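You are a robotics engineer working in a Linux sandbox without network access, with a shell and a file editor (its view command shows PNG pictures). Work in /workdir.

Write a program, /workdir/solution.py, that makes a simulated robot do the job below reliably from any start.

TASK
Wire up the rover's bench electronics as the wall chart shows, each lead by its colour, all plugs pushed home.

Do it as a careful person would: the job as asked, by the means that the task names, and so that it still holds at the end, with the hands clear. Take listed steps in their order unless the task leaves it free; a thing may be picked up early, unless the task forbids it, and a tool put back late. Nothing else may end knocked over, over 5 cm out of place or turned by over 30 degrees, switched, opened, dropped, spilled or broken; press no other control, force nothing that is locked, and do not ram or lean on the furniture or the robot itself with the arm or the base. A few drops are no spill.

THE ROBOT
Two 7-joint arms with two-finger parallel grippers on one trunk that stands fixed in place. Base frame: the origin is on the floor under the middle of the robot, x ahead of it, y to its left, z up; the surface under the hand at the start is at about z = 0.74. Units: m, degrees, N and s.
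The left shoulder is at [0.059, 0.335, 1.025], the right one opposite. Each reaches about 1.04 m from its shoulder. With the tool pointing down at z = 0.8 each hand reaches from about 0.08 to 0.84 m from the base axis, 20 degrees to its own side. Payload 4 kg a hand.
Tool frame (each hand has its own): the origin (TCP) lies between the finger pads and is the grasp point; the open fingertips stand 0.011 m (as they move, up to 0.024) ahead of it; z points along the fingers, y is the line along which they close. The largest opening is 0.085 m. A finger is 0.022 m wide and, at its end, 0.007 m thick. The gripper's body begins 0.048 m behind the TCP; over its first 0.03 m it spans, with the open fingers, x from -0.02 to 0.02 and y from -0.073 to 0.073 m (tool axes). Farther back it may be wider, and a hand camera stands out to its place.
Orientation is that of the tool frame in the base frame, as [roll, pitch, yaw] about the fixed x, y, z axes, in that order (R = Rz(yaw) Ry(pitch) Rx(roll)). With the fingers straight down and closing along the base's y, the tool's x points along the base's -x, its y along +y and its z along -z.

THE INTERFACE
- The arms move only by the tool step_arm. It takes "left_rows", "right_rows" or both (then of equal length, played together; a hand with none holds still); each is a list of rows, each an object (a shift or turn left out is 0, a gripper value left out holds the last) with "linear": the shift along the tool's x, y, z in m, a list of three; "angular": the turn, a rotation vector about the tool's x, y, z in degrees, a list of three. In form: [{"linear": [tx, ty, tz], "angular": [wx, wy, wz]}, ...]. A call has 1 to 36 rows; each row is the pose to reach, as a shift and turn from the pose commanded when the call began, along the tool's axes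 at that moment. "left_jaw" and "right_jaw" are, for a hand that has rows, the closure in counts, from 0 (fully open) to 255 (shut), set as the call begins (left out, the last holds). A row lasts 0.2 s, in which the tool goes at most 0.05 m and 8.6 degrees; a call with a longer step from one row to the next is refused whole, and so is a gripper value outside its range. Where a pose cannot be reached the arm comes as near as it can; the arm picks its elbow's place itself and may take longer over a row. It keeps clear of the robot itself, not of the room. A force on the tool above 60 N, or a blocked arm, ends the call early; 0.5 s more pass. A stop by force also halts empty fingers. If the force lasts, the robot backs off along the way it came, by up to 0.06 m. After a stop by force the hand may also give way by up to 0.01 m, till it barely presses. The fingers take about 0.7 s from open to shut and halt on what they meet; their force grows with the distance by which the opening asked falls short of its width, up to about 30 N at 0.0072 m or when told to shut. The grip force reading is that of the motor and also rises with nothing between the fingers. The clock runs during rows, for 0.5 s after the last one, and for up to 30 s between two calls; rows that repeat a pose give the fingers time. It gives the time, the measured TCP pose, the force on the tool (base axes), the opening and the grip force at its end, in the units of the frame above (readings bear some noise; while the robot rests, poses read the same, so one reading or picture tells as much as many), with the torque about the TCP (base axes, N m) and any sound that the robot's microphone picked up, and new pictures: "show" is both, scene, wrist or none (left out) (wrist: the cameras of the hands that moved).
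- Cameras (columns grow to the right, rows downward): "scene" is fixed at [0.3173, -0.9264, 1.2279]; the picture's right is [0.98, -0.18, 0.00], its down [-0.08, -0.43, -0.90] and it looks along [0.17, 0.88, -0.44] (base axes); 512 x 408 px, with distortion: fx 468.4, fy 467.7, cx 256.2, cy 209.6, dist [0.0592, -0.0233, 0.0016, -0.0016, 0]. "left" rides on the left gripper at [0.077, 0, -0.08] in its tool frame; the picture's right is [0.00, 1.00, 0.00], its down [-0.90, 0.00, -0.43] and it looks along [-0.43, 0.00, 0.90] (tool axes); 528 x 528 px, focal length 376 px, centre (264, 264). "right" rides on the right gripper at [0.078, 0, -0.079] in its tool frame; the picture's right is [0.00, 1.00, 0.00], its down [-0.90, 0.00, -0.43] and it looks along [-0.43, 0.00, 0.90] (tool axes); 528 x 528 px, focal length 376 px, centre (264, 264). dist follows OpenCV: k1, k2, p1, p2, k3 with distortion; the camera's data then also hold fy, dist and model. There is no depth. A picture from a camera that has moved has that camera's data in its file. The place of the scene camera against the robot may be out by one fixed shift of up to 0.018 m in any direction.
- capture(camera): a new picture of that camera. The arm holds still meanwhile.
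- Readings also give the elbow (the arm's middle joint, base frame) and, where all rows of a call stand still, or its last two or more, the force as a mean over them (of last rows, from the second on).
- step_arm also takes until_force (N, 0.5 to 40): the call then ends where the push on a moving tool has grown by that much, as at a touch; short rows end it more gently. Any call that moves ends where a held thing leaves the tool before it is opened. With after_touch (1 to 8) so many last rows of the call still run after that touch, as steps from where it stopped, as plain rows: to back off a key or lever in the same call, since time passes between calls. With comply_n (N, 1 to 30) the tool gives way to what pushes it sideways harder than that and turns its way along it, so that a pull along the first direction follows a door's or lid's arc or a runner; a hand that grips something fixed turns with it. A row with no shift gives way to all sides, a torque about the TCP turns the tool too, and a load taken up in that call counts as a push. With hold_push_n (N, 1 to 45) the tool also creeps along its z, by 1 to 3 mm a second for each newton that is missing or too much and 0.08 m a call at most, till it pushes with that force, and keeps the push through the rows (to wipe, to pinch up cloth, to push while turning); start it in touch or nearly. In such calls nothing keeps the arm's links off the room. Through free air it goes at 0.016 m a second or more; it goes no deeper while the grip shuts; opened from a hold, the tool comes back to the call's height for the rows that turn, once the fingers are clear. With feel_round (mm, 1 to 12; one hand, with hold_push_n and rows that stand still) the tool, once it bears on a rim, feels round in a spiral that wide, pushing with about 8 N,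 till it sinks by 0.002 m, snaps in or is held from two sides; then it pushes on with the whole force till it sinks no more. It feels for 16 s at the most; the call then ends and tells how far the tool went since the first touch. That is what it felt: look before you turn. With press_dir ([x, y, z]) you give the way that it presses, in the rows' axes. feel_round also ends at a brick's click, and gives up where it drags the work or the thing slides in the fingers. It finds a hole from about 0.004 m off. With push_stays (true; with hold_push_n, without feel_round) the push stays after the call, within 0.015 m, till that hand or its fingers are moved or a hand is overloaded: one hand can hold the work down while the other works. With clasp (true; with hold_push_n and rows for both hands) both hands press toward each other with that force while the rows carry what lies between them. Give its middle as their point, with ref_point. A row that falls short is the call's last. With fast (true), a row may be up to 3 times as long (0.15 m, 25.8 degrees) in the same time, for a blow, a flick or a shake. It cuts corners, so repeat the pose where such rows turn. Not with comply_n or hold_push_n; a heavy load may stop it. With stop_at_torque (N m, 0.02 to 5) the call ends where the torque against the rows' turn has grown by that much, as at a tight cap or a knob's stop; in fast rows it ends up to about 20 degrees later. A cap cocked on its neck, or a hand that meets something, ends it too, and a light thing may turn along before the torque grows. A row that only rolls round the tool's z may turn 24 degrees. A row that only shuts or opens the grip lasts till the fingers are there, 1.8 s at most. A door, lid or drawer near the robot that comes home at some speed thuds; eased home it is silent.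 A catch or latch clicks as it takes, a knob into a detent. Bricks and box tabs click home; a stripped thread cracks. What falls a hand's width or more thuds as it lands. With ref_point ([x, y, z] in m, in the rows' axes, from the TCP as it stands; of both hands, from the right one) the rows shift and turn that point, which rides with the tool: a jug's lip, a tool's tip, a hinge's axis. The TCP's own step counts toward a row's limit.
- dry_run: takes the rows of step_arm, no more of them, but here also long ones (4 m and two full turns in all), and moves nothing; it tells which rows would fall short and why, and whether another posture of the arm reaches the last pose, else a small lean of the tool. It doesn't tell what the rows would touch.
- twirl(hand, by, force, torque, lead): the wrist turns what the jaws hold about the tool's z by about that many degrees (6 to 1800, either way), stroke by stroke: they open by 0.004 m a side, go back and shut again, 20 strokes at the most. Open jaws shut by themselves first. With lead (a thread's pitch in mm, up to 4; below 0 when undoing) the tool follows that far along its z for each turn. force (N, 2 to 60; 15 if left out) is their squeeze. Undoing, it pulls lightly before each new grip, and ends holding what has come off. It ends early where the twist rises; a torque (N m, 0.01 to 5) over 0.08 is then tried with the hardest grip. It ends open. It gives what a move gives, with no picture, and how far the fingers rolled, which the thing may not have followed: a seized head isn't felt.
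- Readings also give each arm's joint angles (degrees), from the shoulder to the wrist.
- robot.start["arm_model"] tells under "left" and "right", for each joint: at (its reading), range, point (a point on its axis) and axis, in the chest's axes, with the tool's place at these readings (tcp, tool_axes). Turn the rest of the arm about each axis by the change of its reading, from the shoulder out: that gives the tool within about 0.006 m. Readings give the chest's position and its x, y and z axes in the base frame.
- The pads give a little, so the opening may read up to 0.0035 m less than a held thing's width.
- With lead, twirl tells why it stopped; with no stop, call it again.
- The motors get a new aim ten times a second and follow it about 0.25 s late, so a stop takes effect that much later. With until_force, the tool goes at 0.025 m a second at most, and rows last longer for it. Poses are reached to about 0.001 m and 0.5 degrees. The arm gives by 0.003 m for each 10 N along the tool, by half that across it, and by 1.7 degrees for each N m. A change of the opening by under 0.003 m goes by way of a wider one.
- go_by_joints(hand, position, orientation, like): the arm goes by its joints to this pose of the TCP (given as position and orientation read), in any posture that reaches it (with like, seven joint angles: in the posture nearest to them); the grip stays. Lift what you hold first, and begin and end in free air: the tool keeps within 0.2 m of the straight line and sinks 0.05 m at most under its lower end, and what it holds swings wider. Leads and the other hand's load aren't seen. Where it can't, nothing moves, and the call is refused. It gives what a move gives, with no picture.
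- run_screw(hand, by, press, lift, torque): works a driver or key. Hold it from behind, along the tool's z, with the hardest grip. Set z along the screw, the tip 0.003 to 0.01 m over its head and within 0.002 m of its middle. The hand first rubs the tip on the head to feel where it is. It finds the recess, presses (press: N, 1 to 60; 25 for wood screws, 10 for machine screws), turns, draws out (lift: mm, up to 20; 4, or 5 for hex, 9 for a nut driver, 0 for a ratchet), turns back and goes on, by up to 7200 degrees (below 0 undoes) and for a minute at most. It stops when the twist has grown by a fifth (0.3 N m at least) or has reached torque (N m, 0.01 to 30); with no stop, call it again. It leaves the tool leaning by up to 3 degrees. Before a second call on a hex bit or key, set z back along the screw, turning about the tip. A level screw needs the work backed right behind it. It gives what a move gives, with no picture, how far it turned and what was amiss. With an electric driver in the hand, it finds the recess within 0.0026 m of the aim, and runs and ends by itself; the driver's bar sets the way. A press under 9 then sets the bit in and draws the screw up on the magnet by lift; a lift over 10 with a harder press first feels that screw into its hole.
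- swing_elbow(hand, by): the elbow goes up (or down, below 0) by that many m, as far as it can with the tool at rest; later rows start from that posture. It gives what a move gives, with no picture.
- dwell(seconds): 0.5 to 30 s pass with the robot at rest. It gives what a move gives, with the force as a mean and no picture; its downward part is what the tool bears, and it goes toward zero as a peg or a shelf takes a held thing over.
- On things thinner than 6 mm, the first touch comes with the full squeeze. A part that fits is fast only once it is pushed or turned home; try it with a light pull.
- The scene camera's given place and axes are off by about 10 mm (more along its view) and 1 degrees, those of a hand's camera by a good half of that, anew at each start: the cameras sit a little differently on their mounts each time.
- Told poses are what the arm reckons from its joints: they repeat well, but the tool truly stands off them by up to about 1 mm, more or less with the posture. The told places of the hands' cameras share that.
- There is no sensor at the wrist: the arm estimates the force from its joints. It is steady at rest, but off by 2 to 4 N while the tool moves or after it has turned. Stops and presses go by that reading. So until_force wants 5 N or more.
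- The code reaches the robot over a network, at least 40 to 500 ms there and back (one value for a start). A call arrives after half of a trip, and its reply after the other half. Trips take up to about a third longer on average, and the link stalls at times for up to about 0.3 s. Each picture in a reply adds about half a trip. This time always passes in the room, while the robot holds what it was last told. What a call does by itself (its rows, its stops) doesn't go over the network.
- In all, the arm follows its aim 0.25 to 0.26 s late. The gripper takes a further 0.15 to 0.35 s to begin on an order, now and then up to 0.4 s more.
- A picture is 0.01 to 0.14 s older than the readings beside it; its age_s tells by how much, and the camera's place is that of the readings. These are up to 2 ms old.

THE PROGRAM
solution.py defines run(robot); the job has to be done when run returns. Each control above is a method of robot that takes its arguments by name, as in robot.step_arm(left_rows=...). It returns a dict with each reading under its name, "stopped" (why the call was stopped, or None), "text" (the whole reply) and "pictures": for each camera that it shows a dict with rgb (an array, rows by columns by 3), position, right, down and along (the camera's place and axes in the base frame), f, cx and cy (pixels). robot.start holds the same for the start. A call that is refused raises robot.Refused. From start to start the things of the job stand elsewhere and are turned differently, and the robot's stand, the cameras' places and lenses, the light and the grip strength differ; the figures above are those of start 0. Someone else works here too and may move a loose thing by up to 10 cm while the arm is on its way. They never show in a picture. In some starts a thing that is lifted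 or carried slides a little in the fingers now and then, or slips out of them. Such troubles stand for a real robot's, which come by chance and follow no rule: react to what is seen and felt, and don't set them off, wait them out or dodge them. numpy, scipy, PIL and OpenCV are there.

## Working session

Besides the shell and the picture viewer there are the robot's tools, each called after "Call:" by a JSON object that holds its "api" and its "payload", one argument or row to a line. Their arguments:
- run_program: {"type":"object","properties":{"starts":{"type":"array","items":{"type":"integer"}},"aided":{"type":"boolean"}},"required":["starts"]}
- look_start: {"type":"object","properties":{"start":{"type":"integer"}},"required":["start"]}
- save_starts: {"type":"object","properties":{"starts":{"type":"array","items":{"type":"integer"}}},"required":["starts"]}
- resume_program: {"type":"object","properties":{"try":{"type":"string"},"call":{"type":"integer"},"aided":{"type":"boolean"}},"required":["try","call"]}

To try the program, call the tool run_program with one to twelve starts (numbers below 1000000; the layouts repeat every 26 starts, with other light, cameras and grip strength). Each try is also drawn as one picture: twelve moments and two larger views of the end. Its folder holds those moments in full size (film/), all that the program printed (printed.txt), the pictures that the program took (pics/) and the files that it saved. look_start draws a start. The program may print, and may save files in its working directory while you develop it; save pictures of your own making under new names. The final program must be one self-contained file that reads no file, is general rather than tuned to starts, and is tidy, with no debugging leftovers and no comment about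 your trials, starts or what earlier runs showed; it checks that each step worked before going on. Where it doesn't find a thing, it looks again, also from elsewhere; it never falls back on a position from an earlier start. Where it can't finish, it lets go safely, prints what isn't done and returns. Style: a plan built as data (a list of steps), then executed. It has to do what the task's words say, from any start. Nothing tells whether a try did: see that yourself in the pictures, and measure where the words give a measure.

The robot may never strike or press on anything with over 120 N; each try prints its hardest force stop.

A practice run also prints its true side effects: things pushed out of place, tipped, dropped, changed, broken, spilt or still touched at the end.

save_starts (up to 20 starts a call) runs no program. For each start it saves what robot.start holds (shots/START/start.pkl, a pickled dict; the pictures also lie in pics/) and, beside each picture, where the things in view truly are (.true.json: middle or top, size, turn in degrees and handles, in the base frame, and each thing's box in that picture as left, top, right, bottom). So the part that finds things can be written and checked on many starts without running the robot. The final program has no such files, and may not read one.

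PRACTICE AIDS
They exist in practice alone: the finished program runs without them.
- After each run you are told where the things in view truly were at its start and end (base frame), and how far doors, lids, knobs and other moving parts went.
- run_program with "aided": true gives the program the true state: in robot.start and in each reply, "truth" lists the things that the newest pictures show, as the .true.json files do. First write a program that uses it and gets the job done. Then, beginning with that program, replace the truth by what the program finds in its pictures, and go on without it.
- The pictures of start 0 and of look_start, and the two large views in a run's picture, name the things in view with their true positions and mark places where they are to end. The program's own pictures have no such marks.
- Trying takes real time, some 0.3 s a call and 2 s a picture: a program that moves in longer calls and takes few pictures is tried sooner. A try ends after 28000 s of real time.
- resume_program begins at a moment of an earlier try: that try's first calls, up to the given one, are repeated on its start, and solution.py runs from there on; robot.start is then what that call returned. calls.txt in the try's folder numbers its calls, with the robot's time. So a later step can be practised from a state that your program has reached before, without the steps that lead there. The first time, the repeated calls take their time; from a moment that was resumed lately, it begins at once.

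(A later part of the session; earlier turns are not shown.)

View /workdir/v/a.jpg

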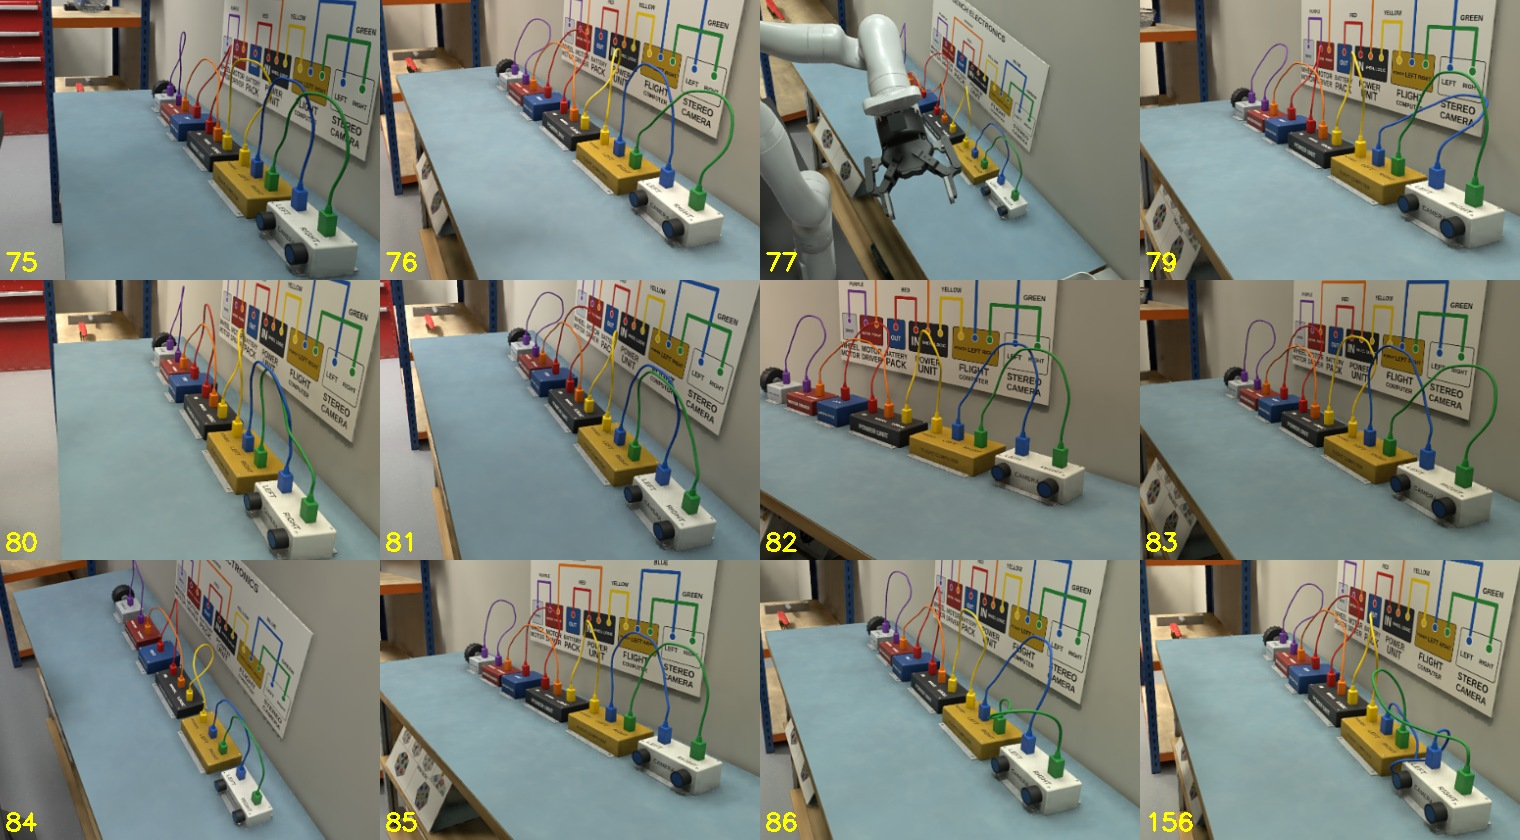

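```bash
cd /workdir && ls && wc -l src/*.py solution.py && cat build.sh && sed -n 1,420p solution.py
```

```text
build.sh
dev
pics
py
runs
shots
solution.py
src
start0
v
   183 src/p0_head.py
   178 src/p1_view.py
   230 src/p2_plug.py
   139 src/p3_bench.py
   263 src/p4_arm.py
   229 src/p5_move.py
   369 src/p6_job.py
  1603 solution.py
  3194 total
#!/bin/bash
# ./build.sh [extra files...]: concatenates the sources (and extras) into solution.py
cd /workdir; python3 - "$@" <<'P'
import glob,sys
s="\n\n\n".join(open(f).read().strip() for f in sorted(glob.glob('src/p*.py')))+"\n"
for f in sys.argv[1:]: s+=open(f).read()
compile(s,'solution.py','exec');open('solution.py','w').write(s);print(s.count('\n'),'lines')
P
"""Wire up the rover's bench electronics as the wall chart shows.

The hand cameras are calibrated on the sockets and the fingers, the chart is read, and the
leads are plugged in one by one, the uppermost first. The plugs lie flat and the sockets face
up, so each plug is gripped at a slant, turned upright in the air and pressed in till it snaps.

A pose is (position, rotation matrix) in the base frame. A plug's frame lies in the middle of
its body's front face, with z toward the metal tip and y across the faces that get gripped.
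"""
from collections import Counter
from contextlib import suppress
from dataclasses import dataclass, replace
from functools import cache, cached_property, partial
from itertools import islice, permutations, product
from operator import itemgetter
from statistics import median_low, mode
from typing import Callable

import cv2
import numpy as np
from scipy import ndimage
from scipy.linalg import block_diag
from scipy.optimize import least_squares
from scipy.spatial.transform import Rotation

X, Y, Z = np.eye(3)
CUBE = np.array(list(product((-1, 1), repeat=3)))
CIRCLE = np.array([(np.cos(a), np.sin(a), 0) for a in np.arange(32) * np.pi / 16])
SIDE = {"left": 1, "right": -1}

# The bench. Distances along x count from the row of sockets.
TABLE_Z = 0.74
TABLE_RGB = np.array([108.0, 124.0, 126.0])
SOCKET_Z = TABLE_Z + 0.038  # first guess, until the sockets are triangulated
TO_WALL, TO_EDGE = 0.09, 0.32
UNIT_FRONT, UNIT_BACK, UNIT_SIDE = 0.051, 0.042, 0.036
WHEEL_REACH, WHEEL_HEIGHT = 0.085, 0.085
ARCH_Z = 0.965  # plugged-in leads stay below this height
TRAVEL_Z = 1.0
# How far from its lead's socket a plug is laid down: with the cable slack, and drawn out straight.
SLACK_REACH, STRAIGHT_REACH = 0.22, 0.3
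# Where to look for a missing plug, as (x, y) from its lead's sockets.
SEARCH_SPOTS = [(-0.08, 0), (-0.25, 0), (-0.12, 0.25), (-0.12, -0.25), (-0.26, 0.3), (-0.26, -0.3)]
# The robot's beam and mast, and the room beyond both ends of the bench, as boxes.
SURROUNDINGS = [[[-0.2, -0.45, 0], [0.15, 0.45, 0.75]], [[-0.2, -0.06, 0], [0.04, 0.06, 1.6]],
                [[-2, 0.85, 0], [2, 2, 3]], [[-2, -2, 0], [2, -0.9, 3]]]

# The arm, and angles of its first four joints that draw it in, high above the bench.
WRIST_BEHIND, WRIST_REACH, LINK_RADIUS = 0.31, (0.255, 0.73), 0.055
DRAWN_IN = [(0, -22, 0, 112), (0, -36, 0, 112)]
FLIP_EFFORT = 1.0  # what it counts against a move that the wrist has to bend over first

# The hand: where the nearly shut fingertips end, and half their width.
FINGER_TIP, FINGER_HALF = 0.0235, 0.011
MAX_OPENING = 0.0853
# The open pads as the hand camera sees them: x of the far edge, (x, z) of the near corner.
PAD_EDGE_X, PAD_CORNER = -0.011, (0.010, 0.0083)

# Lead colours: lowest and highest hue in degrees, least saturation.
COLOURS = {
    "red": (-14, 13, 0.48),
    "orange": (14, 34, 0.50),
    "yellow": (40, 70, 0.52),
    "green": (100, 155, 0.30),
    "blue": (209, 235, 0.36),
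    "purple": (250, 300, 0.30),
}


@dataclass(frozen=True)
class Shape:
    """Measures of a plug's body, and the length of its metal tip."""
    width: float
    height: float
    length: float
    rounding: float
    tip: float

    @property
    def period(self):
        """Degrees of roll after which the body looks the same."""
        return 90 if self.width == self.height else 180

    def corners(self, inset=0):
        half = np.array([self.height, self.width, self.length]) / 2 - inset
        return CUBE * half - Z * self.length / 2


BARREL = Shape(0.0158, 0.0158, 0.0294, 0.0022, 0.0095)
USB = Shape(0.0179, 0.015, 0.030, 0.0015, 0.0125)
BOOT_LENGTH, BOOT_RADII = 0.01, (0.005, 0.003)


class Setback(Exception):
    """A step did not work out; the robot looks again and retries."""


class Refusal(Setback):
    """The robot turned a call down, and nothing moved."""


# ---------------------------------------------------------------- geometry

def turned(vector):
    return Rotation.from_rotvec(vector).as_matrix()


def turn_of(matrix):
    return Rotation.from_matrix(matrix).as_rotvec()


def about(axis, degrees):
    return turned(np.radians(degrees) * axis)


def unit(vector):
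    return vector / np.linalg.norm(vector, axis=-1, keepdims=True)


def heading(vector):
    return np.degrees(np.arctan2(vector[1], vector[0]))


def wrapped(degrees):
    return (degrees + 180) % 360 - 180


def tool_rotation(yaw=0, lean=0, roll=0):
    """Fingers pointing down, raised by lean toward the heading yaw, rolled about themselves."""
    return Rotation.from_euler("ZYZ", [yaw, 180 - lean, roll], degrees=True).as_matrix()


def lying(yaw, dip=0, roll=0):
    """Rotation of a plug that points to the heading yaw; with no dip or roll its x is down."""
    return Rotation.from_euler("ZYZ", [yaw, 90 + dip, roll], degrees=True).as_matrix()


def swing(origin, goal):
    """The least turn that takes one direction to another."""
    normal = np.cross(origin, goal)
    sine = np.linalg.norm(normal)
    return normal * np.arctan2(sine, origin @ goal) / max(sine, 1e-9)


def shifted(pose, shift):
    return pose[0] + shift, pose[1]


def apart(one, other):
    """The distance between two poses, with their turn counted at a hand's length."""
    return np.linalg.norm(one[0] - other[0]) + 0.15 * np.linalg.norm(turn_of(one[1].T @ other[1]))


def twist(origin, goal, spin=0):
    """The roll (rad) between two rotations; a spin of 1 or -1 sets which way round it goes."""
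    roll = turn_of((turned(swing(origin[:, 2], goal[:, 2])) @ origin).T @ goal)[2]
    return roll + 2 * np.pi * spin * (roll * spin < 0)


def blend(origin, goal, spin=0):
    """Poses on the way to the goal, with the fingers swinging over and rolling at once."""
    (p0, r0), (p1, r1) = origin, goal
    over, roll = swing(r0[:, 2], r1[:, 2]), twist(r0, r1, spin)
    count = 1 + int(4 * np.hypot(np.linalg.norm(over), roll))
    return [(p0 + part * (p1 - p0), turned(part * over) @ r0 @ turned(part * roll * Z))
            for part in np.linspace(0, 1, count + 1)[1:]]


def subdivided(poses, shift, turn):
    """Poses after the first, filled in so that no step exceeds shift (m) or turn (degrees)."""
    steps = []
    for (p0, r0), (p1, r1) in zip(poses, poses[1:]):
        spin = turn_of(r0.T @ r1)
        count = max(1, np.linalg.norm(p1 - p0) / shift, np.degrees(np.linalg.norm(spin)) / turn)
        for part in np.linspace(0, 1, int(np.ceil(count)) + 1)[1:]:
            steps.append((p0 + part * (p1 - p0), r0 @ turned(part * spin)))
    return steps


def box_distance(points, boxes):
    """From each point to the nearest box; negative inside."""
    beyond = np.maximum(boxes[:, 0] - points[..., None, :], points[..., None, :] - boxes[:, 1])
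    return (np.linalg.norm(beyond.clip(0), axis=-1) + np.minimum(beyond.max(-1), 0)).min(-1)


# ---------------------------------------------------------------- pictures

def sample(image, pixels):
    return ndimage.map_coordinates(image, [pixels[..., 1], pixels[..., 0]], output=float,
                                   order=1, mode="nearest")


def grown(mask, radius):
    disc = cv2.getStructuringElement(cv2.MORPH_ELLIPSE, (2 * radius + 1,) * 2)
    return cv2.dilate(mask.astype(np.uint8), disc) > 0


class View:
    """A hand camera's picture, with the error of its mount and its colour cast taken out."""

    def __init__(self, picture, mount=np.zeros(6), gains=np.ones(3)):
        told = np.column_stack([picture["right"], picture["down"], picture["along"]])
        self.origin = picture["position"] + told @ mount[:3]
        self.axes = told @ turned(mount[3:])
        self.focal, self.centre = picture["f"], np.array([picture["cx"], picture["cy"]])
        self.rgb, self.gains = picture["rgb"], gains
        self.chromas, self.masks = {}, {}

    def project(self, points):
        local = (points - self.origin) @ self.axes
        return self.centre + self.focal * local[..., :2] / np.maximum(local[..., 2:], 0.005)

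    def scale(self, points):
        """Pixels a metre at these points."""
        return self.focal / np.maximum((points - self.origin) @ self.axes[:, 2], 0.005)

    def rays(self, pixels):
        return (pixels - self.centre) / self.focal @ self.axes[:, :2].T + self.axes[:, 2]

    def on_level(self, pixels, z):
        rays = self.rays(pixels)
        return self.origin + rays * (z - self.origin[2]) / np.minimum(rays[..., 2:], -0.01)

    def shows(self, pixels, margin=3):
        size = np.array(self.rgb.shape[1::-1])
        return ((pixels >= margin) & (pixels < size - margin)).all(-1)

    def hull(self, points):
        """Mask of the convex body that the points span."""
        mask = np.zeros(self.rgb.shape[:2], np.uint8)
        outline = cv2.convexHull(self.project(points).round().astype(np.int32))
        return cv2.fillConvexPoly(mask, outline, 1) > 0

    @cached_property
    def grey(self):
        return cv2.GaussianBlur(self.rgb.astype(np.float32).mean(2), (0, 0), 0.6)

    @cached_property
    def hsv(self):
        smooth = cv2.GaussianBlur((self.rgb * self.gains).astype(np.float32), (0, 0), 0.7)
        return cv2.split(cv2.cvtColor(smooth, cv2.COLOR_RGB2HSV))

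    def chroma(self, colour):
        """How much of the colour each pixel holds."""
        if colour not in self.chromas:
            hue = np.radians(np.mean(COLOURS[colour][:2]) - np.array([0, 120, 240]))
            weights = (self.gains * np.cos(hue)).astype(np.float32)
            self.chromas[colour] = cv2.GaussianBlur(self.rgb @ weights, (0, 0), 0.7)
        return self.chromas[colour]

    def mask(self, colour):
        if colour not in self.masks:
            low, high, least = COLOURS[colour]
            hue, saturation, value = self.hsv
            self.masks[colour] = (((hue - low) % 360 < high - low) & (saturation > least)
                                  & (saturation * value > 14))
        return self.masks[colour]


def sight_sockets(view):
    """Dark holes with a light rim in a plain surface, as (pixel, shape of the plug that fits)."""
    radii = {BARREL: np.full(32, 0.003),
             USB: 1 / np.maximum(abs(CIRCLE[:, 0]) / 0.0043, abs(CIRCLE[:, 1]) / 0.0064)}

    def ring(middle, radius):
        return sample(view.grey, view.project(middle + CIRCLE * radius[..., None]))

    found = []
    for level in (14, 19, 25, 33, 43, 55, 70, 90):
        dark = (view.grey < level).astype(np.uint8)
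        for contour in cv2.findContours(dark, cv2.RETR_LIST, cv2.CHAIN_APPROX_NONE)[0]:
            if not 5 <= len(contour) <= 200:
                continue
            outline = view.on_level(contour[:, 0], SOCKET_Z)
            middle, (depth, width, _) = outline.mean(0), np.ptp(outline, axis=0)
            if not (0.002 < depth < 0.012 and 0.002 < width < 0.016):
                continue
            if any(np.linalg.norm(middle - other) < 0.005 for other, _ in found):
                continue
            shape = USB if width > 0.009 else BARREL
            radius = radii[shape]
            hole = ring(middle, 0.4 * radius)
            rim = ring(middle, radius + [[0], [0.0005], [0.001]]).max(0)
            around = ring(middle, radius + [[0.003], [0.0045], [0.006]])
            contrast = np.median(rim) - hole.mean()
            if (contrast < 15 or rim.min() - hole.max() < 0.4 * contrast
                    or around.std() > 0.12 * contrast or hole.mean() > 0.85 * around.mean()
                    or not view.shows(view.project(middle + 0.009 * CIRCLE)).all()):
                continue
            offsets = np.linspace(-0.002, 0.001, 61)
            for _ in range(3):
                profiles = ring(middle, radius + offsets[:, None])
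                edges = offsets[np.argmax(profiles > (profiles.max(0) + hole.mean()) / 2, 0)]
                middle = middle + 1.8 * (CIRCLE * edges[:, None]).mean(0)
            found.append((middle, shape))
    return [(view.project(middle), shape) for middle, shape in found]


def sight_pads(views):
    """For each open finger: pixels along its pad's far edge, and the row of its near corner."""
    brightest = np.max([view.grey for view in views], 0)
    limit = 0.45 * np.median(brightest[250:450, 200:330])

    def dark_length(profile):
        dark, light = profile[:2].mean(), profile[-2:].mean()
        return np.clip((light - profile) / max(light - dark, 1), 0, 1).sum() - 0.5

    pads = {}
    for side in (-1, 1):
        half = brightest[:, ::-side][:, :250]
        labels, _ = ndimage.label(ndimage.binary_opening(half[:, :240] < limit, np.ones((3, 3))))
        finger = labels == 1 + np.bincount(labels[400:].ravel())[1:].argmax()
        top, inner = np.argmax(finger.any(1)), 239 - np.argmax(finger[:, ::-1], 1)
        edge = np.array([(inner[v] - 3 + dark_length(half[v, inner[v] - 3:inner[v] + 5]), v)
                         for v in range(top + 72, min(top + 120, len(half)), 4)])
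        if side > 0:
            edge[:, 0] = brightest.shape[1] - 1 - edge[:, 0]
        upper = np.argmax(finger, 0)
        corner = np.median([upper[u] + 3 - dark_length(half[upper[u] + 3:upper[u] - 5:-1, u])
                            for u in range(inner[top + 6] - 16, inner[top + 6] - 5)])
        pads[side] = edge, corner
    return pads


def pad_errors(view, tool, pads):
    """Pixels by which the pads are seen off where the view expects them."""
    position, rotation = tool
    errors = []
    for side, (edge, corner) in pads.items():
        y = side * MAX_OPENING / 2
        marks = np.array([[PAD_EDGE_X, y, 0], [PAD_EDGE_X, y, -0.02],
                          [PAD_CORNER[0], y + side * 0.003, PAD_CORNER[1]]])
        near, far, tip = view.project(position + marks @ rotation.T)
        along = unit(far - near)
        errors += [np.median((edge - near) @ [along[1], -along[0]]), tip[1] - corner]
    return errors


def sight_wiring(view):
    """Colours of the lines that leave the chart's terminals, from left to right."""
    names = list(COLOURS)
    labels = sum((index + 1) * view.mask(name) for index, name in enumerate(names))
    if view.axes[1, 0] > 0:
        labels = labels[:, ::-1]
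    votes = Counter()
    for row in labels:
        runs = np.split(row, np.flatnonzero(np.diff(row)) + 1)
        lines = tuple(names[run[0] - 1] for run in runs if run[0] and 2 <= len(run) <= 14)
        if set(Counter(lines).values()) == {2}:
            votes[lines] += 1
    steady = [lines for lines, count in votes.items() if count >= 5]
    return max(steady, key=lambda lines: (len(lines), votes[lines]), default=())


def lies_over(upper, lower):
    """How many pixels of one lead's mask interrupt the other lead's cable."""
    def pieces(mask, other, least):
        labels, _ = ndimage.label(mask, np.ones((3, 3)))
        near = (labels == label for label in np.unique(labels[mask & grown(other, 3)]))
        return [piece for piece in near if piece.sum() > least]

    touched = sum(grown(piece, 7).astype(int) for piece in pieces(lower, upper, 25))
    return sum(int((piece & (touched >= 2)).sum()) for piece in pieces(upper, lower, 60))


# ---------------------------------------------------------------- plugs

# How far a fit may move a plug: along (m) and about (rad) its x, y and z.
LOOSE = (0.01, 0.01, 0.01, 0.4, 0.4, 0.5)
FLAT = (0.0001, 0.01, 0.01, 0.4, 0.002, 0.002)
GRIPPED = (0.001, 0.0003, 0.0008, 0.003, 0.04, 0.02)
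PINNED = (0.0003, 0.0003, 0.0003, 0.01, 0.01, 0.01)


@dataclass(frozen=True, eq=False)
class Plug:
    colour: str
    shape: Shape
    position: np.ndarray
    rotation: np.ndarray
    match: float = 0.0  # the share of its outline that the pictures bear out
    balked: bool = False  # whether the last grip on it failed

    def place(self, points):
        return self.position + points @ self.rotation.T

    def along(self, distances):
        return self.place(np.multiply.outer(distances, Z))

    @property
    def middle(self):
        return self.along(-self.shape.length / 2)

    @property
    def lowest(self):
        shape = self.shape
        return min(self.place(shape.corners(shape.rounding))[:, 2].min() - shape.rounding,
                   self.along([shape.tip, -shape.length - BOOT_LENGTH])[:, 2].min() - 0.002)

    @property
    def yaw(self):
        return heading(self.rotation[:, 2])

    @property
    def dip(self):
        return -np.degrees(np.arcsin(self.rotation[2, 2].clip(-1, 1)))

    @property
    def roll(self):
        roll, period = heading(self.rotation[2] * [-1, 1, 0]), self.shape.period
        return (roll + period / 2) % period - period / 2

    @property
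    def on_edge(self):
        return self.shape is USB and abs(self.roll) > 47

    def is_at(self, other):
        return np.linalg.norm(self.middle - other.middle) < 0.014

    def nudged(self, change):
```

```bash
cd /workdir && sed -n 420,830p solution.py
```

```text
    def nudged(self, change):
        """Shifted along, and turned about, its own axes through its middle."""
        rotation = self.rotation @ turned(change[3:])
        front = self.middle + self.rotation @ change[:3] + rotation[:, 2] * self.shape.length / 2
        return replace(self, position=front, rotation=rotation)

    def carried(self, origin, goal):
        """Where it gets to when the tool that holds it goes from one pose to another."""
        turn = goal[1] @ origin[1].T
        return replace(self, position=goal[0] + turn @ (self.position - origin[0]),
                       rotation=turn @ self.rotation)


def outline(plug, view):
    """Points inside the plug, their depth under its outline, and the outline's normals."""
    shape, scale = plug.shape, view.scale(plug.middle)

    def part(points, depth):
        """Marks along the outline of a convex part, and how far outside it a pixel lies."""
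        flat = view.project(plug.place(points))
        ring = cv2.convexHull(flat.astype(np.float32), returnPoints=False)[:, 0]
        sides = flat[np.roll(ring, -1)] - flat[ring]
        normals = unit(sides) @ [[0, -1], [1, 0]]
        counts = (np.linalg.norm(sides, axis=1) / (0.0015 * scale)).astype(int)
        marks = [np.linspace([*points[a], depth, *normal], [*points[b], depth, *normal], count)
                 for a, b, normal, count in zip(ring, np.roll(ring, -1), normals, counts)]
        return (np.vstack(marks),
                lambda at: ((at[:, None] - flat[ring]) * normals).sum(-1).max(1) / scale - depth)

    def cone(*rings):
        return np.vstack([radius * CIRCLE - (shape.length + back) * Z for back, radius in rings])

    body, off_body = part(shape.corners(shape.rounding), shape.rounding)
    boot, off_boot = part(cone((0, BOOT_RADII[0]), (BOOT_LENGTH, BOOT_RADII[1])), 0)
    _, off_cable = part(cone((BOOT_LENGTH, 0.002), (BOOT_LENGTH + 0.015, 0.005)), 0)
    points, depths, normals = np.split(np.vstack([body, boot]), [3, 4], 1)
    pixels = view.project(plug.place(points)) + normals * depths * scale
    seen = np.r_[off_boot(pixels[:len(body)]), off_body(pixels[len(body):])] > 0.001
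    seen &= (off_cable(pixels) > 0.0005) & view.shows(pixels)
    return points[seen], depths[seen, 0], normals[seen]


def colour_edges(view, colour, pixels, normals, reach):
    """Where the colour ends along each normal, and whether it ends clearly there."""
    offsets = np.arange(-reach - 2, reach + 2.1, 0.5)
    lines = pixels[:, None] + normals[:, None] * offsets[:, None]
    amount = sample(view.chroma(colour), lines)
    purity = amount / (sample(view.hsv[2], lines) + 20)
    fall = purity[:, :-6] - purity[:, 6:]
    best = np.argmax(fall * np.exp(-(offsets[3:-3] / reach) ** 2), 1)
    between = offsets[1:] - 0.25
    weights = (-np.diff(amount)).clip(1e-6) * (abs(between - offsets[best + 3, None]) < 2)
    edges = pixels + normals * (weights @ between / weights.sum(1))[:, None]
    return edges, fall[np.arange(len(best)), best] > 0.06


def fit_plug(guess, views, slack):
    """Lay the plug's outline onto the edges of its colour; slack bounds the change of pose.

    Each picture may be off by a pixel or so, and shade may make the plug look narrower in it.
    """
    views = [view for view in views if view.shows(view.project(guess.middle), 10)]

    def misses(change):
        plug = guess.nudged(change)
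        rows = [change / slack, [min(0, plug.lowest - TABLE_Z) / 0.0005]]
        for view, points, depths, normals, edges in marks:
            places = plug.place(points)
            rows.append(((view.project(places) - edges) * normals).sum(1)
                        + depths * view.scale(places))
        return np.concatenate(rows)

    def flaw_effects(normals):
        return np.column_stack([normals, normals[:, 0] ** 2])

    change, flaws = np.zeros(6), np.zeros((len(views), 3))
    for reach in (0.006, 0.004, 0.003, 0.002, 0.0015):
        plug, marks, count = guess.nudged(change), [], 0
        for view, flaw in zip(views, flaws):
            points, depths, normals = outline(plug, view)
            scale = view.scale(plug.middle)
            outward = depths * scale + flaw_effects(normals) @ flaw
            pixels = view.project(plug.place(points)) + normals * outward[:, None]
            edges, clear = colour_edges(view, plug.colour, pixels, normals, max(2, reach * scale))
            marks.append((view, points[clear], depths[clear], normals[clear], edges[clear]))
            count += len(points)
        effects = block_diag(np.zeros((7, 0)), *(flaw_effects(mark[3]) for mark in marks))
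        damping = np.diag(np.r_[np.zeros(6), np.ones(flaws.size)])
        for _ in range(3):
            plain = misses(change)
            errors = plain + effects @ flaws.ravel()
            slopes = np.column_stack([(misses(change + 1e-5 * step) - plain) / 1e-5
                                      for step in np.eye(6)] + [effects])
            weighted = slopes.T * np.r_[np.ones(7), 1 / (1 + (errors[7:] / (400 * reach)) ** 2)]
            solution = np.linalg.solve(weighted @ slopes + damping, -weighted @ plain)
            change, flaws = change + solution[:6], solution[6:].reshape(-1, 3)
    errors = (misses(change) + effects @ flaws.ravel())[7:]
    match = np.exp(-errors ** 2).sum() / max(count, 1) - 0.002 * (flaws ** 2).sum()
    return replace(guess.nudged(change), match=match)


def fit_loose(guess, views):
    """The best fit over the ways in which a plug may lie; square on the mat wins a near tie."""
    def turned_to(*angles):
        return guess.nudged(np.r_[0, 0, 0, turn_of(guess.rotation.T @ lying(*angles))])

    def resting(roll, height):
        position = np.r_[best.position[:2], TABLE_Z + height / 2]
        rested = replace(best, position=position, rotation=lying(best.yaw, 0, roll))
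        return fit_plug(rested, views, FLAT)

    shape, dips = guess.shape, {0, 25 * round(guess.dip / 25) or 25}
    fits = [fit_plug(turned_to(guess.yaw, dip, roll), views, LOOSE)
            for dip in dips for roll in range(0, shape.period, 45)]
    best = max(fits, key=lambda plug: plug.match - 0.001 * abs(plug.dip))
    square = max(map(resting, range(0, shape.period, 90), (shape.height, shape.width)),
                 key=lambda plug: plug.match)
    return square if square.match > best.match - 0.03 else best


def fit_held(expected, view):
    """Where the plug has slid to between the fingers; a poorer fit than the last is set aside."""
    fit = fit_plug(expected, [view], GRIPPED)
    return fit if fit.match > max(0.5, expected.match - 0.06) else expected


def cable_beside(plug, view):
    """Whether another lead runs where the fingertips come down."""
    probes = np.array(list(product([0.005], (-0.02, -0.016, -0.012, 0.012, 0.016, 0.02),
                                   np.arange(-0.03, 0, 0.003))))
    pixels = view.project(plug.position + probes @ lying(plug.yaw, plug.dip).T)
    cables = np.any([view.mask(colour) for colour in COLOURS if colour != plug.colour], 0)
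    return sample(cables, pixels).sum() > 2


def guess_plugs(colour, shape, views, ignored):
    """Rough poses for the thick parts of a lead; ignored(view) masks what else has its colour."""
    back = -shape.length / 2
    inside = [(0, y, z) for y in (-0.005, 0.005) for z in (-0.011, 0, 0.011)]
    inside += [(0, 0, back - z) for z in (0.004, 0.007, 0.01, 0.013, 0.016, 0.02)]
    beside = [(0, y, z) for y in (-0.014, 0.014) for z in (-0.022, -0.01, 0.01)] + [(0, 0, 0.022)]
    signs = np.r_[np.ones(len(inside)), -np.ones(len(beside))]
    angles = np.array(list(product(range(0, 360, 10), (0, 30, -30, 60))))
    rotations = np.array([lying(*pair) for pair in angles])
    probes = np.array(inside + beside) @ rotations.transpose(0, 2, 1)
    heights = np.arange(0.008, 0.07, 0.005)
    handicap = 2 * heights[:, None] + 0.002 * abs(angles[:, 1])
    evidence = [np.where(ignored(view), 0, 2.0 * view.mask(colour) - 1) for view in views]
    guesses = []
    for view, signed in zip(views, evidence):
        thickness = ndimage.distance_transform_edt(np.pad(signed > 0, 1))[1:-1, 1:-1]
        pixels = np.argwhere(thickness > 2)[:, ::-1]
        sizes = sample(thickness, pixels) / view.scale(view.on_level(pixels, TABLE_Z + 0.008))
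        cores = np.zeros(signed.shape, np.uint8)
        cores[tuple(pixels[sizes > 0.0058].T[::-1])] = 1
        for pixel in cv2.connectedComponentsWithStats(cores)[3][1:]:
            middles = np.array([view.on_level(pixel, TABLE_Z + height) for height in heights])
            total, witnesses = 0, 0
            for other, other_signed in zip(views, evidence):
                places = other.project(middles[:, None, None] + probes)
                votes = sample(other_signed, places) * other.shows(places)
                total, witnesses = total + votes @ signs, witnesses + abs(votes).sum(-1)
            scores = total / np.maximum(witnesses, len(signs)) - handicap
            level, turn = np.unravel_index(scores.argmax(), scores.shape)
            front = middles[level] - back * rotations[turn][:, 2]
            guesses.append(Plug(colour, shape, front, rotations[turn], scores.max()))
    return distinct(guess for guess in guesses if guess.match > 0.1)


def distinct(plugs):
    """The plugs, best match first, without those that lie where a better one does."""
    kept = []
    for plug in sorted(plugs, key=lambda plug: -plug.match):
        if not any(map(plug.is_at, kept)):
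            kept.append(plug)
    return kept


# ---------------------------------------------------------------- the bench

@dataclass(eq=False)
class Socket:
    position: np.ndarray
    shape: Shape
    colour: str = ""
    filled: bool = False
    spin: int = 1  # which way round its lead is taken to curl


def calibrate(shots, parallax):
    """Adjust camera mounts and sockets together; shots are (hand, picture, pose), jaws open.

    A socket counts only if it was seen from directions that differ by the parallax (rad).
    """
    pads = {hand: sight_pads([View(picture) for owner, picture, _ in shots if owner == hand])
            for hand in SIDE}

    def unpack(values):
        mounts = dict(zip(SIDE, values[:12].reshape(2, 6)))
        views = [View(picture, mounts[hand]) for hand, picture, _ in shots]
        return mounts, views, values[12:].reshape(-1, 3)

    def mount_misses(values):
        errors = {hand: [] for hand in SIDE}
        for view, (hand, _, pose) in zip(unpack(values)[1], shots):
            errors[hand].append(pad_errors(view, pose, pads[hand]))
        return np.concatenate([*(np.mean(rows, 0) / 0.5 for rows in errors.values()),
                               values[:12] / np.tile(np.repeat([0.005, 0.007], 3), 2)])

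    rough = least_squares(mount_misses, np.zeros(12), x_scale=0.001).x
    sightings = [(index, pixel, shape, view.on_level(pixel, SOCKET_Z))
                 for index, view in enumerate(unpack(rough)[1])
                 for pixel, shape in sight_sockets(view)]
    if not sightings:
        raise Setback("no sockets in sight")
    row_x = median_low(place[0] for *_, place in sightings)
    in_row = sorted((s for s in sightings if abs(s[3][0] - row_x) < 0.02), key=lambda s: -s[3][1])
    indices, pixels, shapes, places = (np.array(column) for column in zip(*in_row))
    groups = np.r_[0, np.cumsum(-np.diff(places[:, 1]) > 0.022)]

    def misses(values):
        _, views, points = unpack(values)
        seen = [views[index].project(points[group]) for index, group in zip(indices, groups)]
        return np.concatenate([(seen - pixels).ravel() / 0.5, mount_misses(values),
                               (points[:, 2] - SOCKET_Z) / 0.02])

    first = [np.median(places[groups == group], 0) for group in range(groups[-1] + 1)]
    fit = least_squares(misses, np.r_[rough, np.ravel(first)], loss="soft_l1",
                        x_scale=0.001, max_nfev=40)
    mounts, views, points = unpack(fit.x)
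    sound = abs(fit.fun[:pixels.size]).reshape(-1, 2).max(1) < 4
    sockets = []
    for group, point in enumerate(points):
        own = sound & (groups == group)
        rays = [unit(point - views[index].origin) for index in indices[own]]
        if rays and np.linalg.norm(np.ptp(rays, axis=0)) > parallax:
            sockets.append(Socket(point, mode(shapes[own])))
    return mounts, sockets


def white_balance(views, sockets):
    """Channel gains that give the mat in front of the sockets its known colour."""
    spots = np.array([[socket.position[0] - ahead, socket.position[1], TABLE_Z]
                      for socket in sockets for ahead in np.arange(0.09, 0.28, 0.005)])
    colours = []
    for view in views:
        pixels = view.project(spots)
        columns, rows = pixels[view.shows(pixels) & (pixels[:, 1] < 300)].astype(int).T
        colours += list(view.rgb[rows, columns])
    return TABLE_RGB / np.median(colours, 0)


class Bench:
    """The row of sockets, from left to right, and what stands in the hands' way."""

    def __init__(self, sockets):
        self.sockets = sockets
        places = np.array([socket.position for socket in sockets])
        self.x, self.y = np.median(places[:, 0]), (places[0, 1] + places[-1, 1]) / 2
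        self.yaw = -np.degrees(np.polyfit(places[:, 1], places[:, 0], 1)[0])
        self.units = [[[x - UNIT_FRONT, y - UNIT_SIDE, TABLE_Z], [x + UNIT_BACK, y + UNIT_SIDE, z]]
                      for x, y, z in places]
        x, y, _ = places[0]
        self.fixtures = self.units + SURROUNDINGS + [
            [[x - UNIT_FRONT, y + UNIT_SIDE, TABLE_Z],
             [x + UNIT_BACK, y + WHEEL_REACH, TABLE_Z + WHEEL_HEIGHT]],
            [[self.x - TO_EDGE, -2, 0], [2, 2, TABLE_Z]],
            [[self.x + TO_WALL, -2, 0], [2, 2, 3]]]

    def of(self, colour, filled):
        return [s for s in self.sockets if s.colour == colour and s.filled == filled]

    def anchor(self, colour):
        """The socket that holds one end of an unfinished lead, or else its first socket."""
        return (self.of(colour, True) or self.of(colour, False))[0]

    def middle(self, colour):
        return np.mean([s.position for s in self.sockets if s.colour == colour], 0)

    def filled(self):
        return [socket for socket in self.sockets if socket.filled]

    def standing(self):
        """Boxes around the plugs that are in."""
        return [s.position + [[-0.011, -0.011, 0], [0.011, 0.011, 0.05]] for s in self.filled()]

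    def arches(self):
        """Boxes around and behind the cables of finished leads, where a hand would hook on."""
        ends = [[socket.position for socket in self.of(colour, True)] for colour in COLOURS]
        return [[[right[0], right[1], right[2] + 0.06],
                 [2, left[1], ARCH_Z - 0.25 * (left[1] - right[1])]]
                for left, right in (pair for pair in ends if len(pair) == 2)]

    def obstacles(self, more=()):
        """What is solid, and any more boxes; each is (low corner, high corner)."""
        return np.array(self.fixtures + self.standing() + list(more))

    def travel_obstacles(self):
        """What is solid, and all the room that cables may take up."""
        return self.obstacles([[[self.x - TO_EDGE, -2, 0], [2, 2, ARCH_Z - 0.03]]])

    def lookalikes(self, colour, view):
        """Mask of what may have a lead's colour without being a loose plug."""
        pixels = np.indices(view.rgb.shape[1::-1]).T
        mask = view.on_level(pixels, TABLE_Z + 0.06)[..., 0] > self.x + TO_WALL
        coloured = view.mask(colour)
        for low, high in np.array(self.units + self.standing()):
            region = view.hull(np.where(CUBE < 0, low, high))
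            if (coloured & region).sum() > 0.15 * region.sum():
                mask |= grown(region, 3)
        return mask

    def loose_plugs(self, colour, views):
        shape = next(socket.shape for socket in self.sockets if socket.colour == colour)
        guesses = guess_plugs(colour, shape, views, partial(self.lookalikes, colour))
        fits = [fit_loose(guess, views) for guess in guesses[:4]]
        return distinct(plug for plug in fits if plug.match > 0.5)[:len(self.of(colour, False))]


# ---------------------------------------------------------------- the arms

def hand_spheres(opening):
    """Rows of (x, y, z, radius) in the tool frame that cover the gripper and its camera."""
    half = opening / 2
    side = [(x, half + 0.0035, z, 0.0035) for x in (-0.0075, 0.0075) for z in (0.02, 0.009, -0.002)]
    side += [(0, half + 0.017, -0.026, 0.016), (0, 0.045, -0.068, 0.021),
             (0.055, 0.028, -0.165, 0.02)]
    middle = [(0, 0, -0.088, 0.04), (0, 0, -0.13, 0.046), (0, 0, -0.19, 0.046),
              (0, 0, -0.25, 0.05), (0.085, 0, -0.097, 0.024), (-0.045, 0, -0.11, 0.02)]
    return np.vstack([side, np.multiply(side, [1, -1, 1, 1]), middle])


def hand_clearance(poses, opening, boxes):
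    """The least gap between the hand at these poses and the boxes."""
    spheres = hand_spheres(opening)
    centres = np.array([position + spheres[:, :3] @ rotation.T for position, rotation in poses])
    return (box_distance(centres, boxes) - spheres[:, 3]).min()


class Chain:
    """Kinematics of one arm, for many postures at once (angles in radians)."""

    def __init__(self, start, hand):
        model = start["arm_model"][hand]
        chest, axes = np.array(start["chest position"]), np.array(start["chest axes"])
        self.zero = np.radians(model["at"])
        self.low, self.high = np.radians(model["range"]).T
        self.points = np.array(model["point"]) @ axes + chest
        self.axes = unit(np.array(model["axis"]) @ axes)
        self.tcp = np.array(model["tcp"]) @ axes + chest
        self.tool = turned(turn_of((np.array(model["tool_axes"]) @ axes).T))

    def forward(self, postures):
        """Tool positions, tool rotations, and the places and axes of the joints."""
        turn, shift = np.tile(np.eye(3), (len(postures), 1, 1)), 0
        points, axes = [], []
        for point, axis, angles in zip(self.points, self.axes, (postures - self.zero).T):
            points.append(turn @ point + shift)
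            axes.append(turn @ axis)
            turn = turn @ turned(np.outer(angles, axis))
            shift = points[-1] - turn @ point
        return turn @ self.tcp + shift, turn @ self.tool, np.stack(points, 1), np.stack(axes, 1)

    def solve(self, postures, pose, rounds):
        """Least joint motion toward the pose: postures, their misses and their joints' places."""
        for remaining in range(rounds, -1, -1):
            tcp, tool, points, axes = self.forward(postures)
            error = np.hstack([pose[0] - tcp, 0.3 * turn_of(pose[1] @ tool.transpose(0, 2, 1))])
            if remaining:
                slopes = np.concatenate([np.cross(axes, tcp[:, None] - points), 0.3 * axes], 2)
                gram = slopes.transpose(0, 2, 1) @ slopes + 1e-4 * np.eye(6)
                move = (slopes @ np.linalg.solve(gram, error[..., None]))[..., 0]
                move /= np.maximum(1, 2 * abs(move).max(1, keepdims=True))
                postures = np.clip(postures + move, self.low, self.high)
        return postures, np.linalg.norm(error, axis=1), points

    def spans(self, poses):
        """Whether the wrist is neither too near the shoulder nor too far from it."""
        wrists = [position - WRIST_BEHIND * rotation[:, 2] for position, rotation in poses]
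        reach = np.linalg.norm(wrists - self.points[1], axis=1)
        return WRIST_REACH[0] < reach.min() and reach.max() < WRIST_REACH[1]

    def margins(self, postures, poses, boxes):
        """Degrees to spare along the poses, for each first posture; gaps count 2 mm a degree."""
        spare = np.full(len(postures), 24.0)
        for pose in subdivided(poses[:1] + poses, 0.05, 15):
            postures, miss, points = self.solve(postures, pose, 2)
            room = np.degrees(np.minimum(postures - self.low, self.high - postures))
            spare = np.min([spare, (room * [1, 1, 1, 4, 1, 2, 1]).min(1), 30 - 1e4 * miss,
                            1.3 * np.degrees(abs(postures[:, 5])), 14 + 80 * (points[:, 3, 2] - 1),
                            500 * (box_distance(points[:, 3:6], boxes).min(1) - LINK_RADIUS)], 0)
        return spare


class Link:
    """The robot, with its latest readings."""

    def __init__(self, robot):
        self.robot, self.readings = robot, robot.start
        self.latched = 0  # plugs heard to snap in, less those heard to pop out

    def call(self, control, **arguments):
        try:
            reply = getattr(self.robot, control)(**arguments)
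        except self.robot.Refused as refusal:
            raise Refusal(f"{control} was refused: {refusal}") from refusal
        if "left_position" in reply:
            self.readings = reply
        heard = str(reply.get("heard"))
        self.latched += heard.count("snap") - heard.count("pop")
        return reply
```

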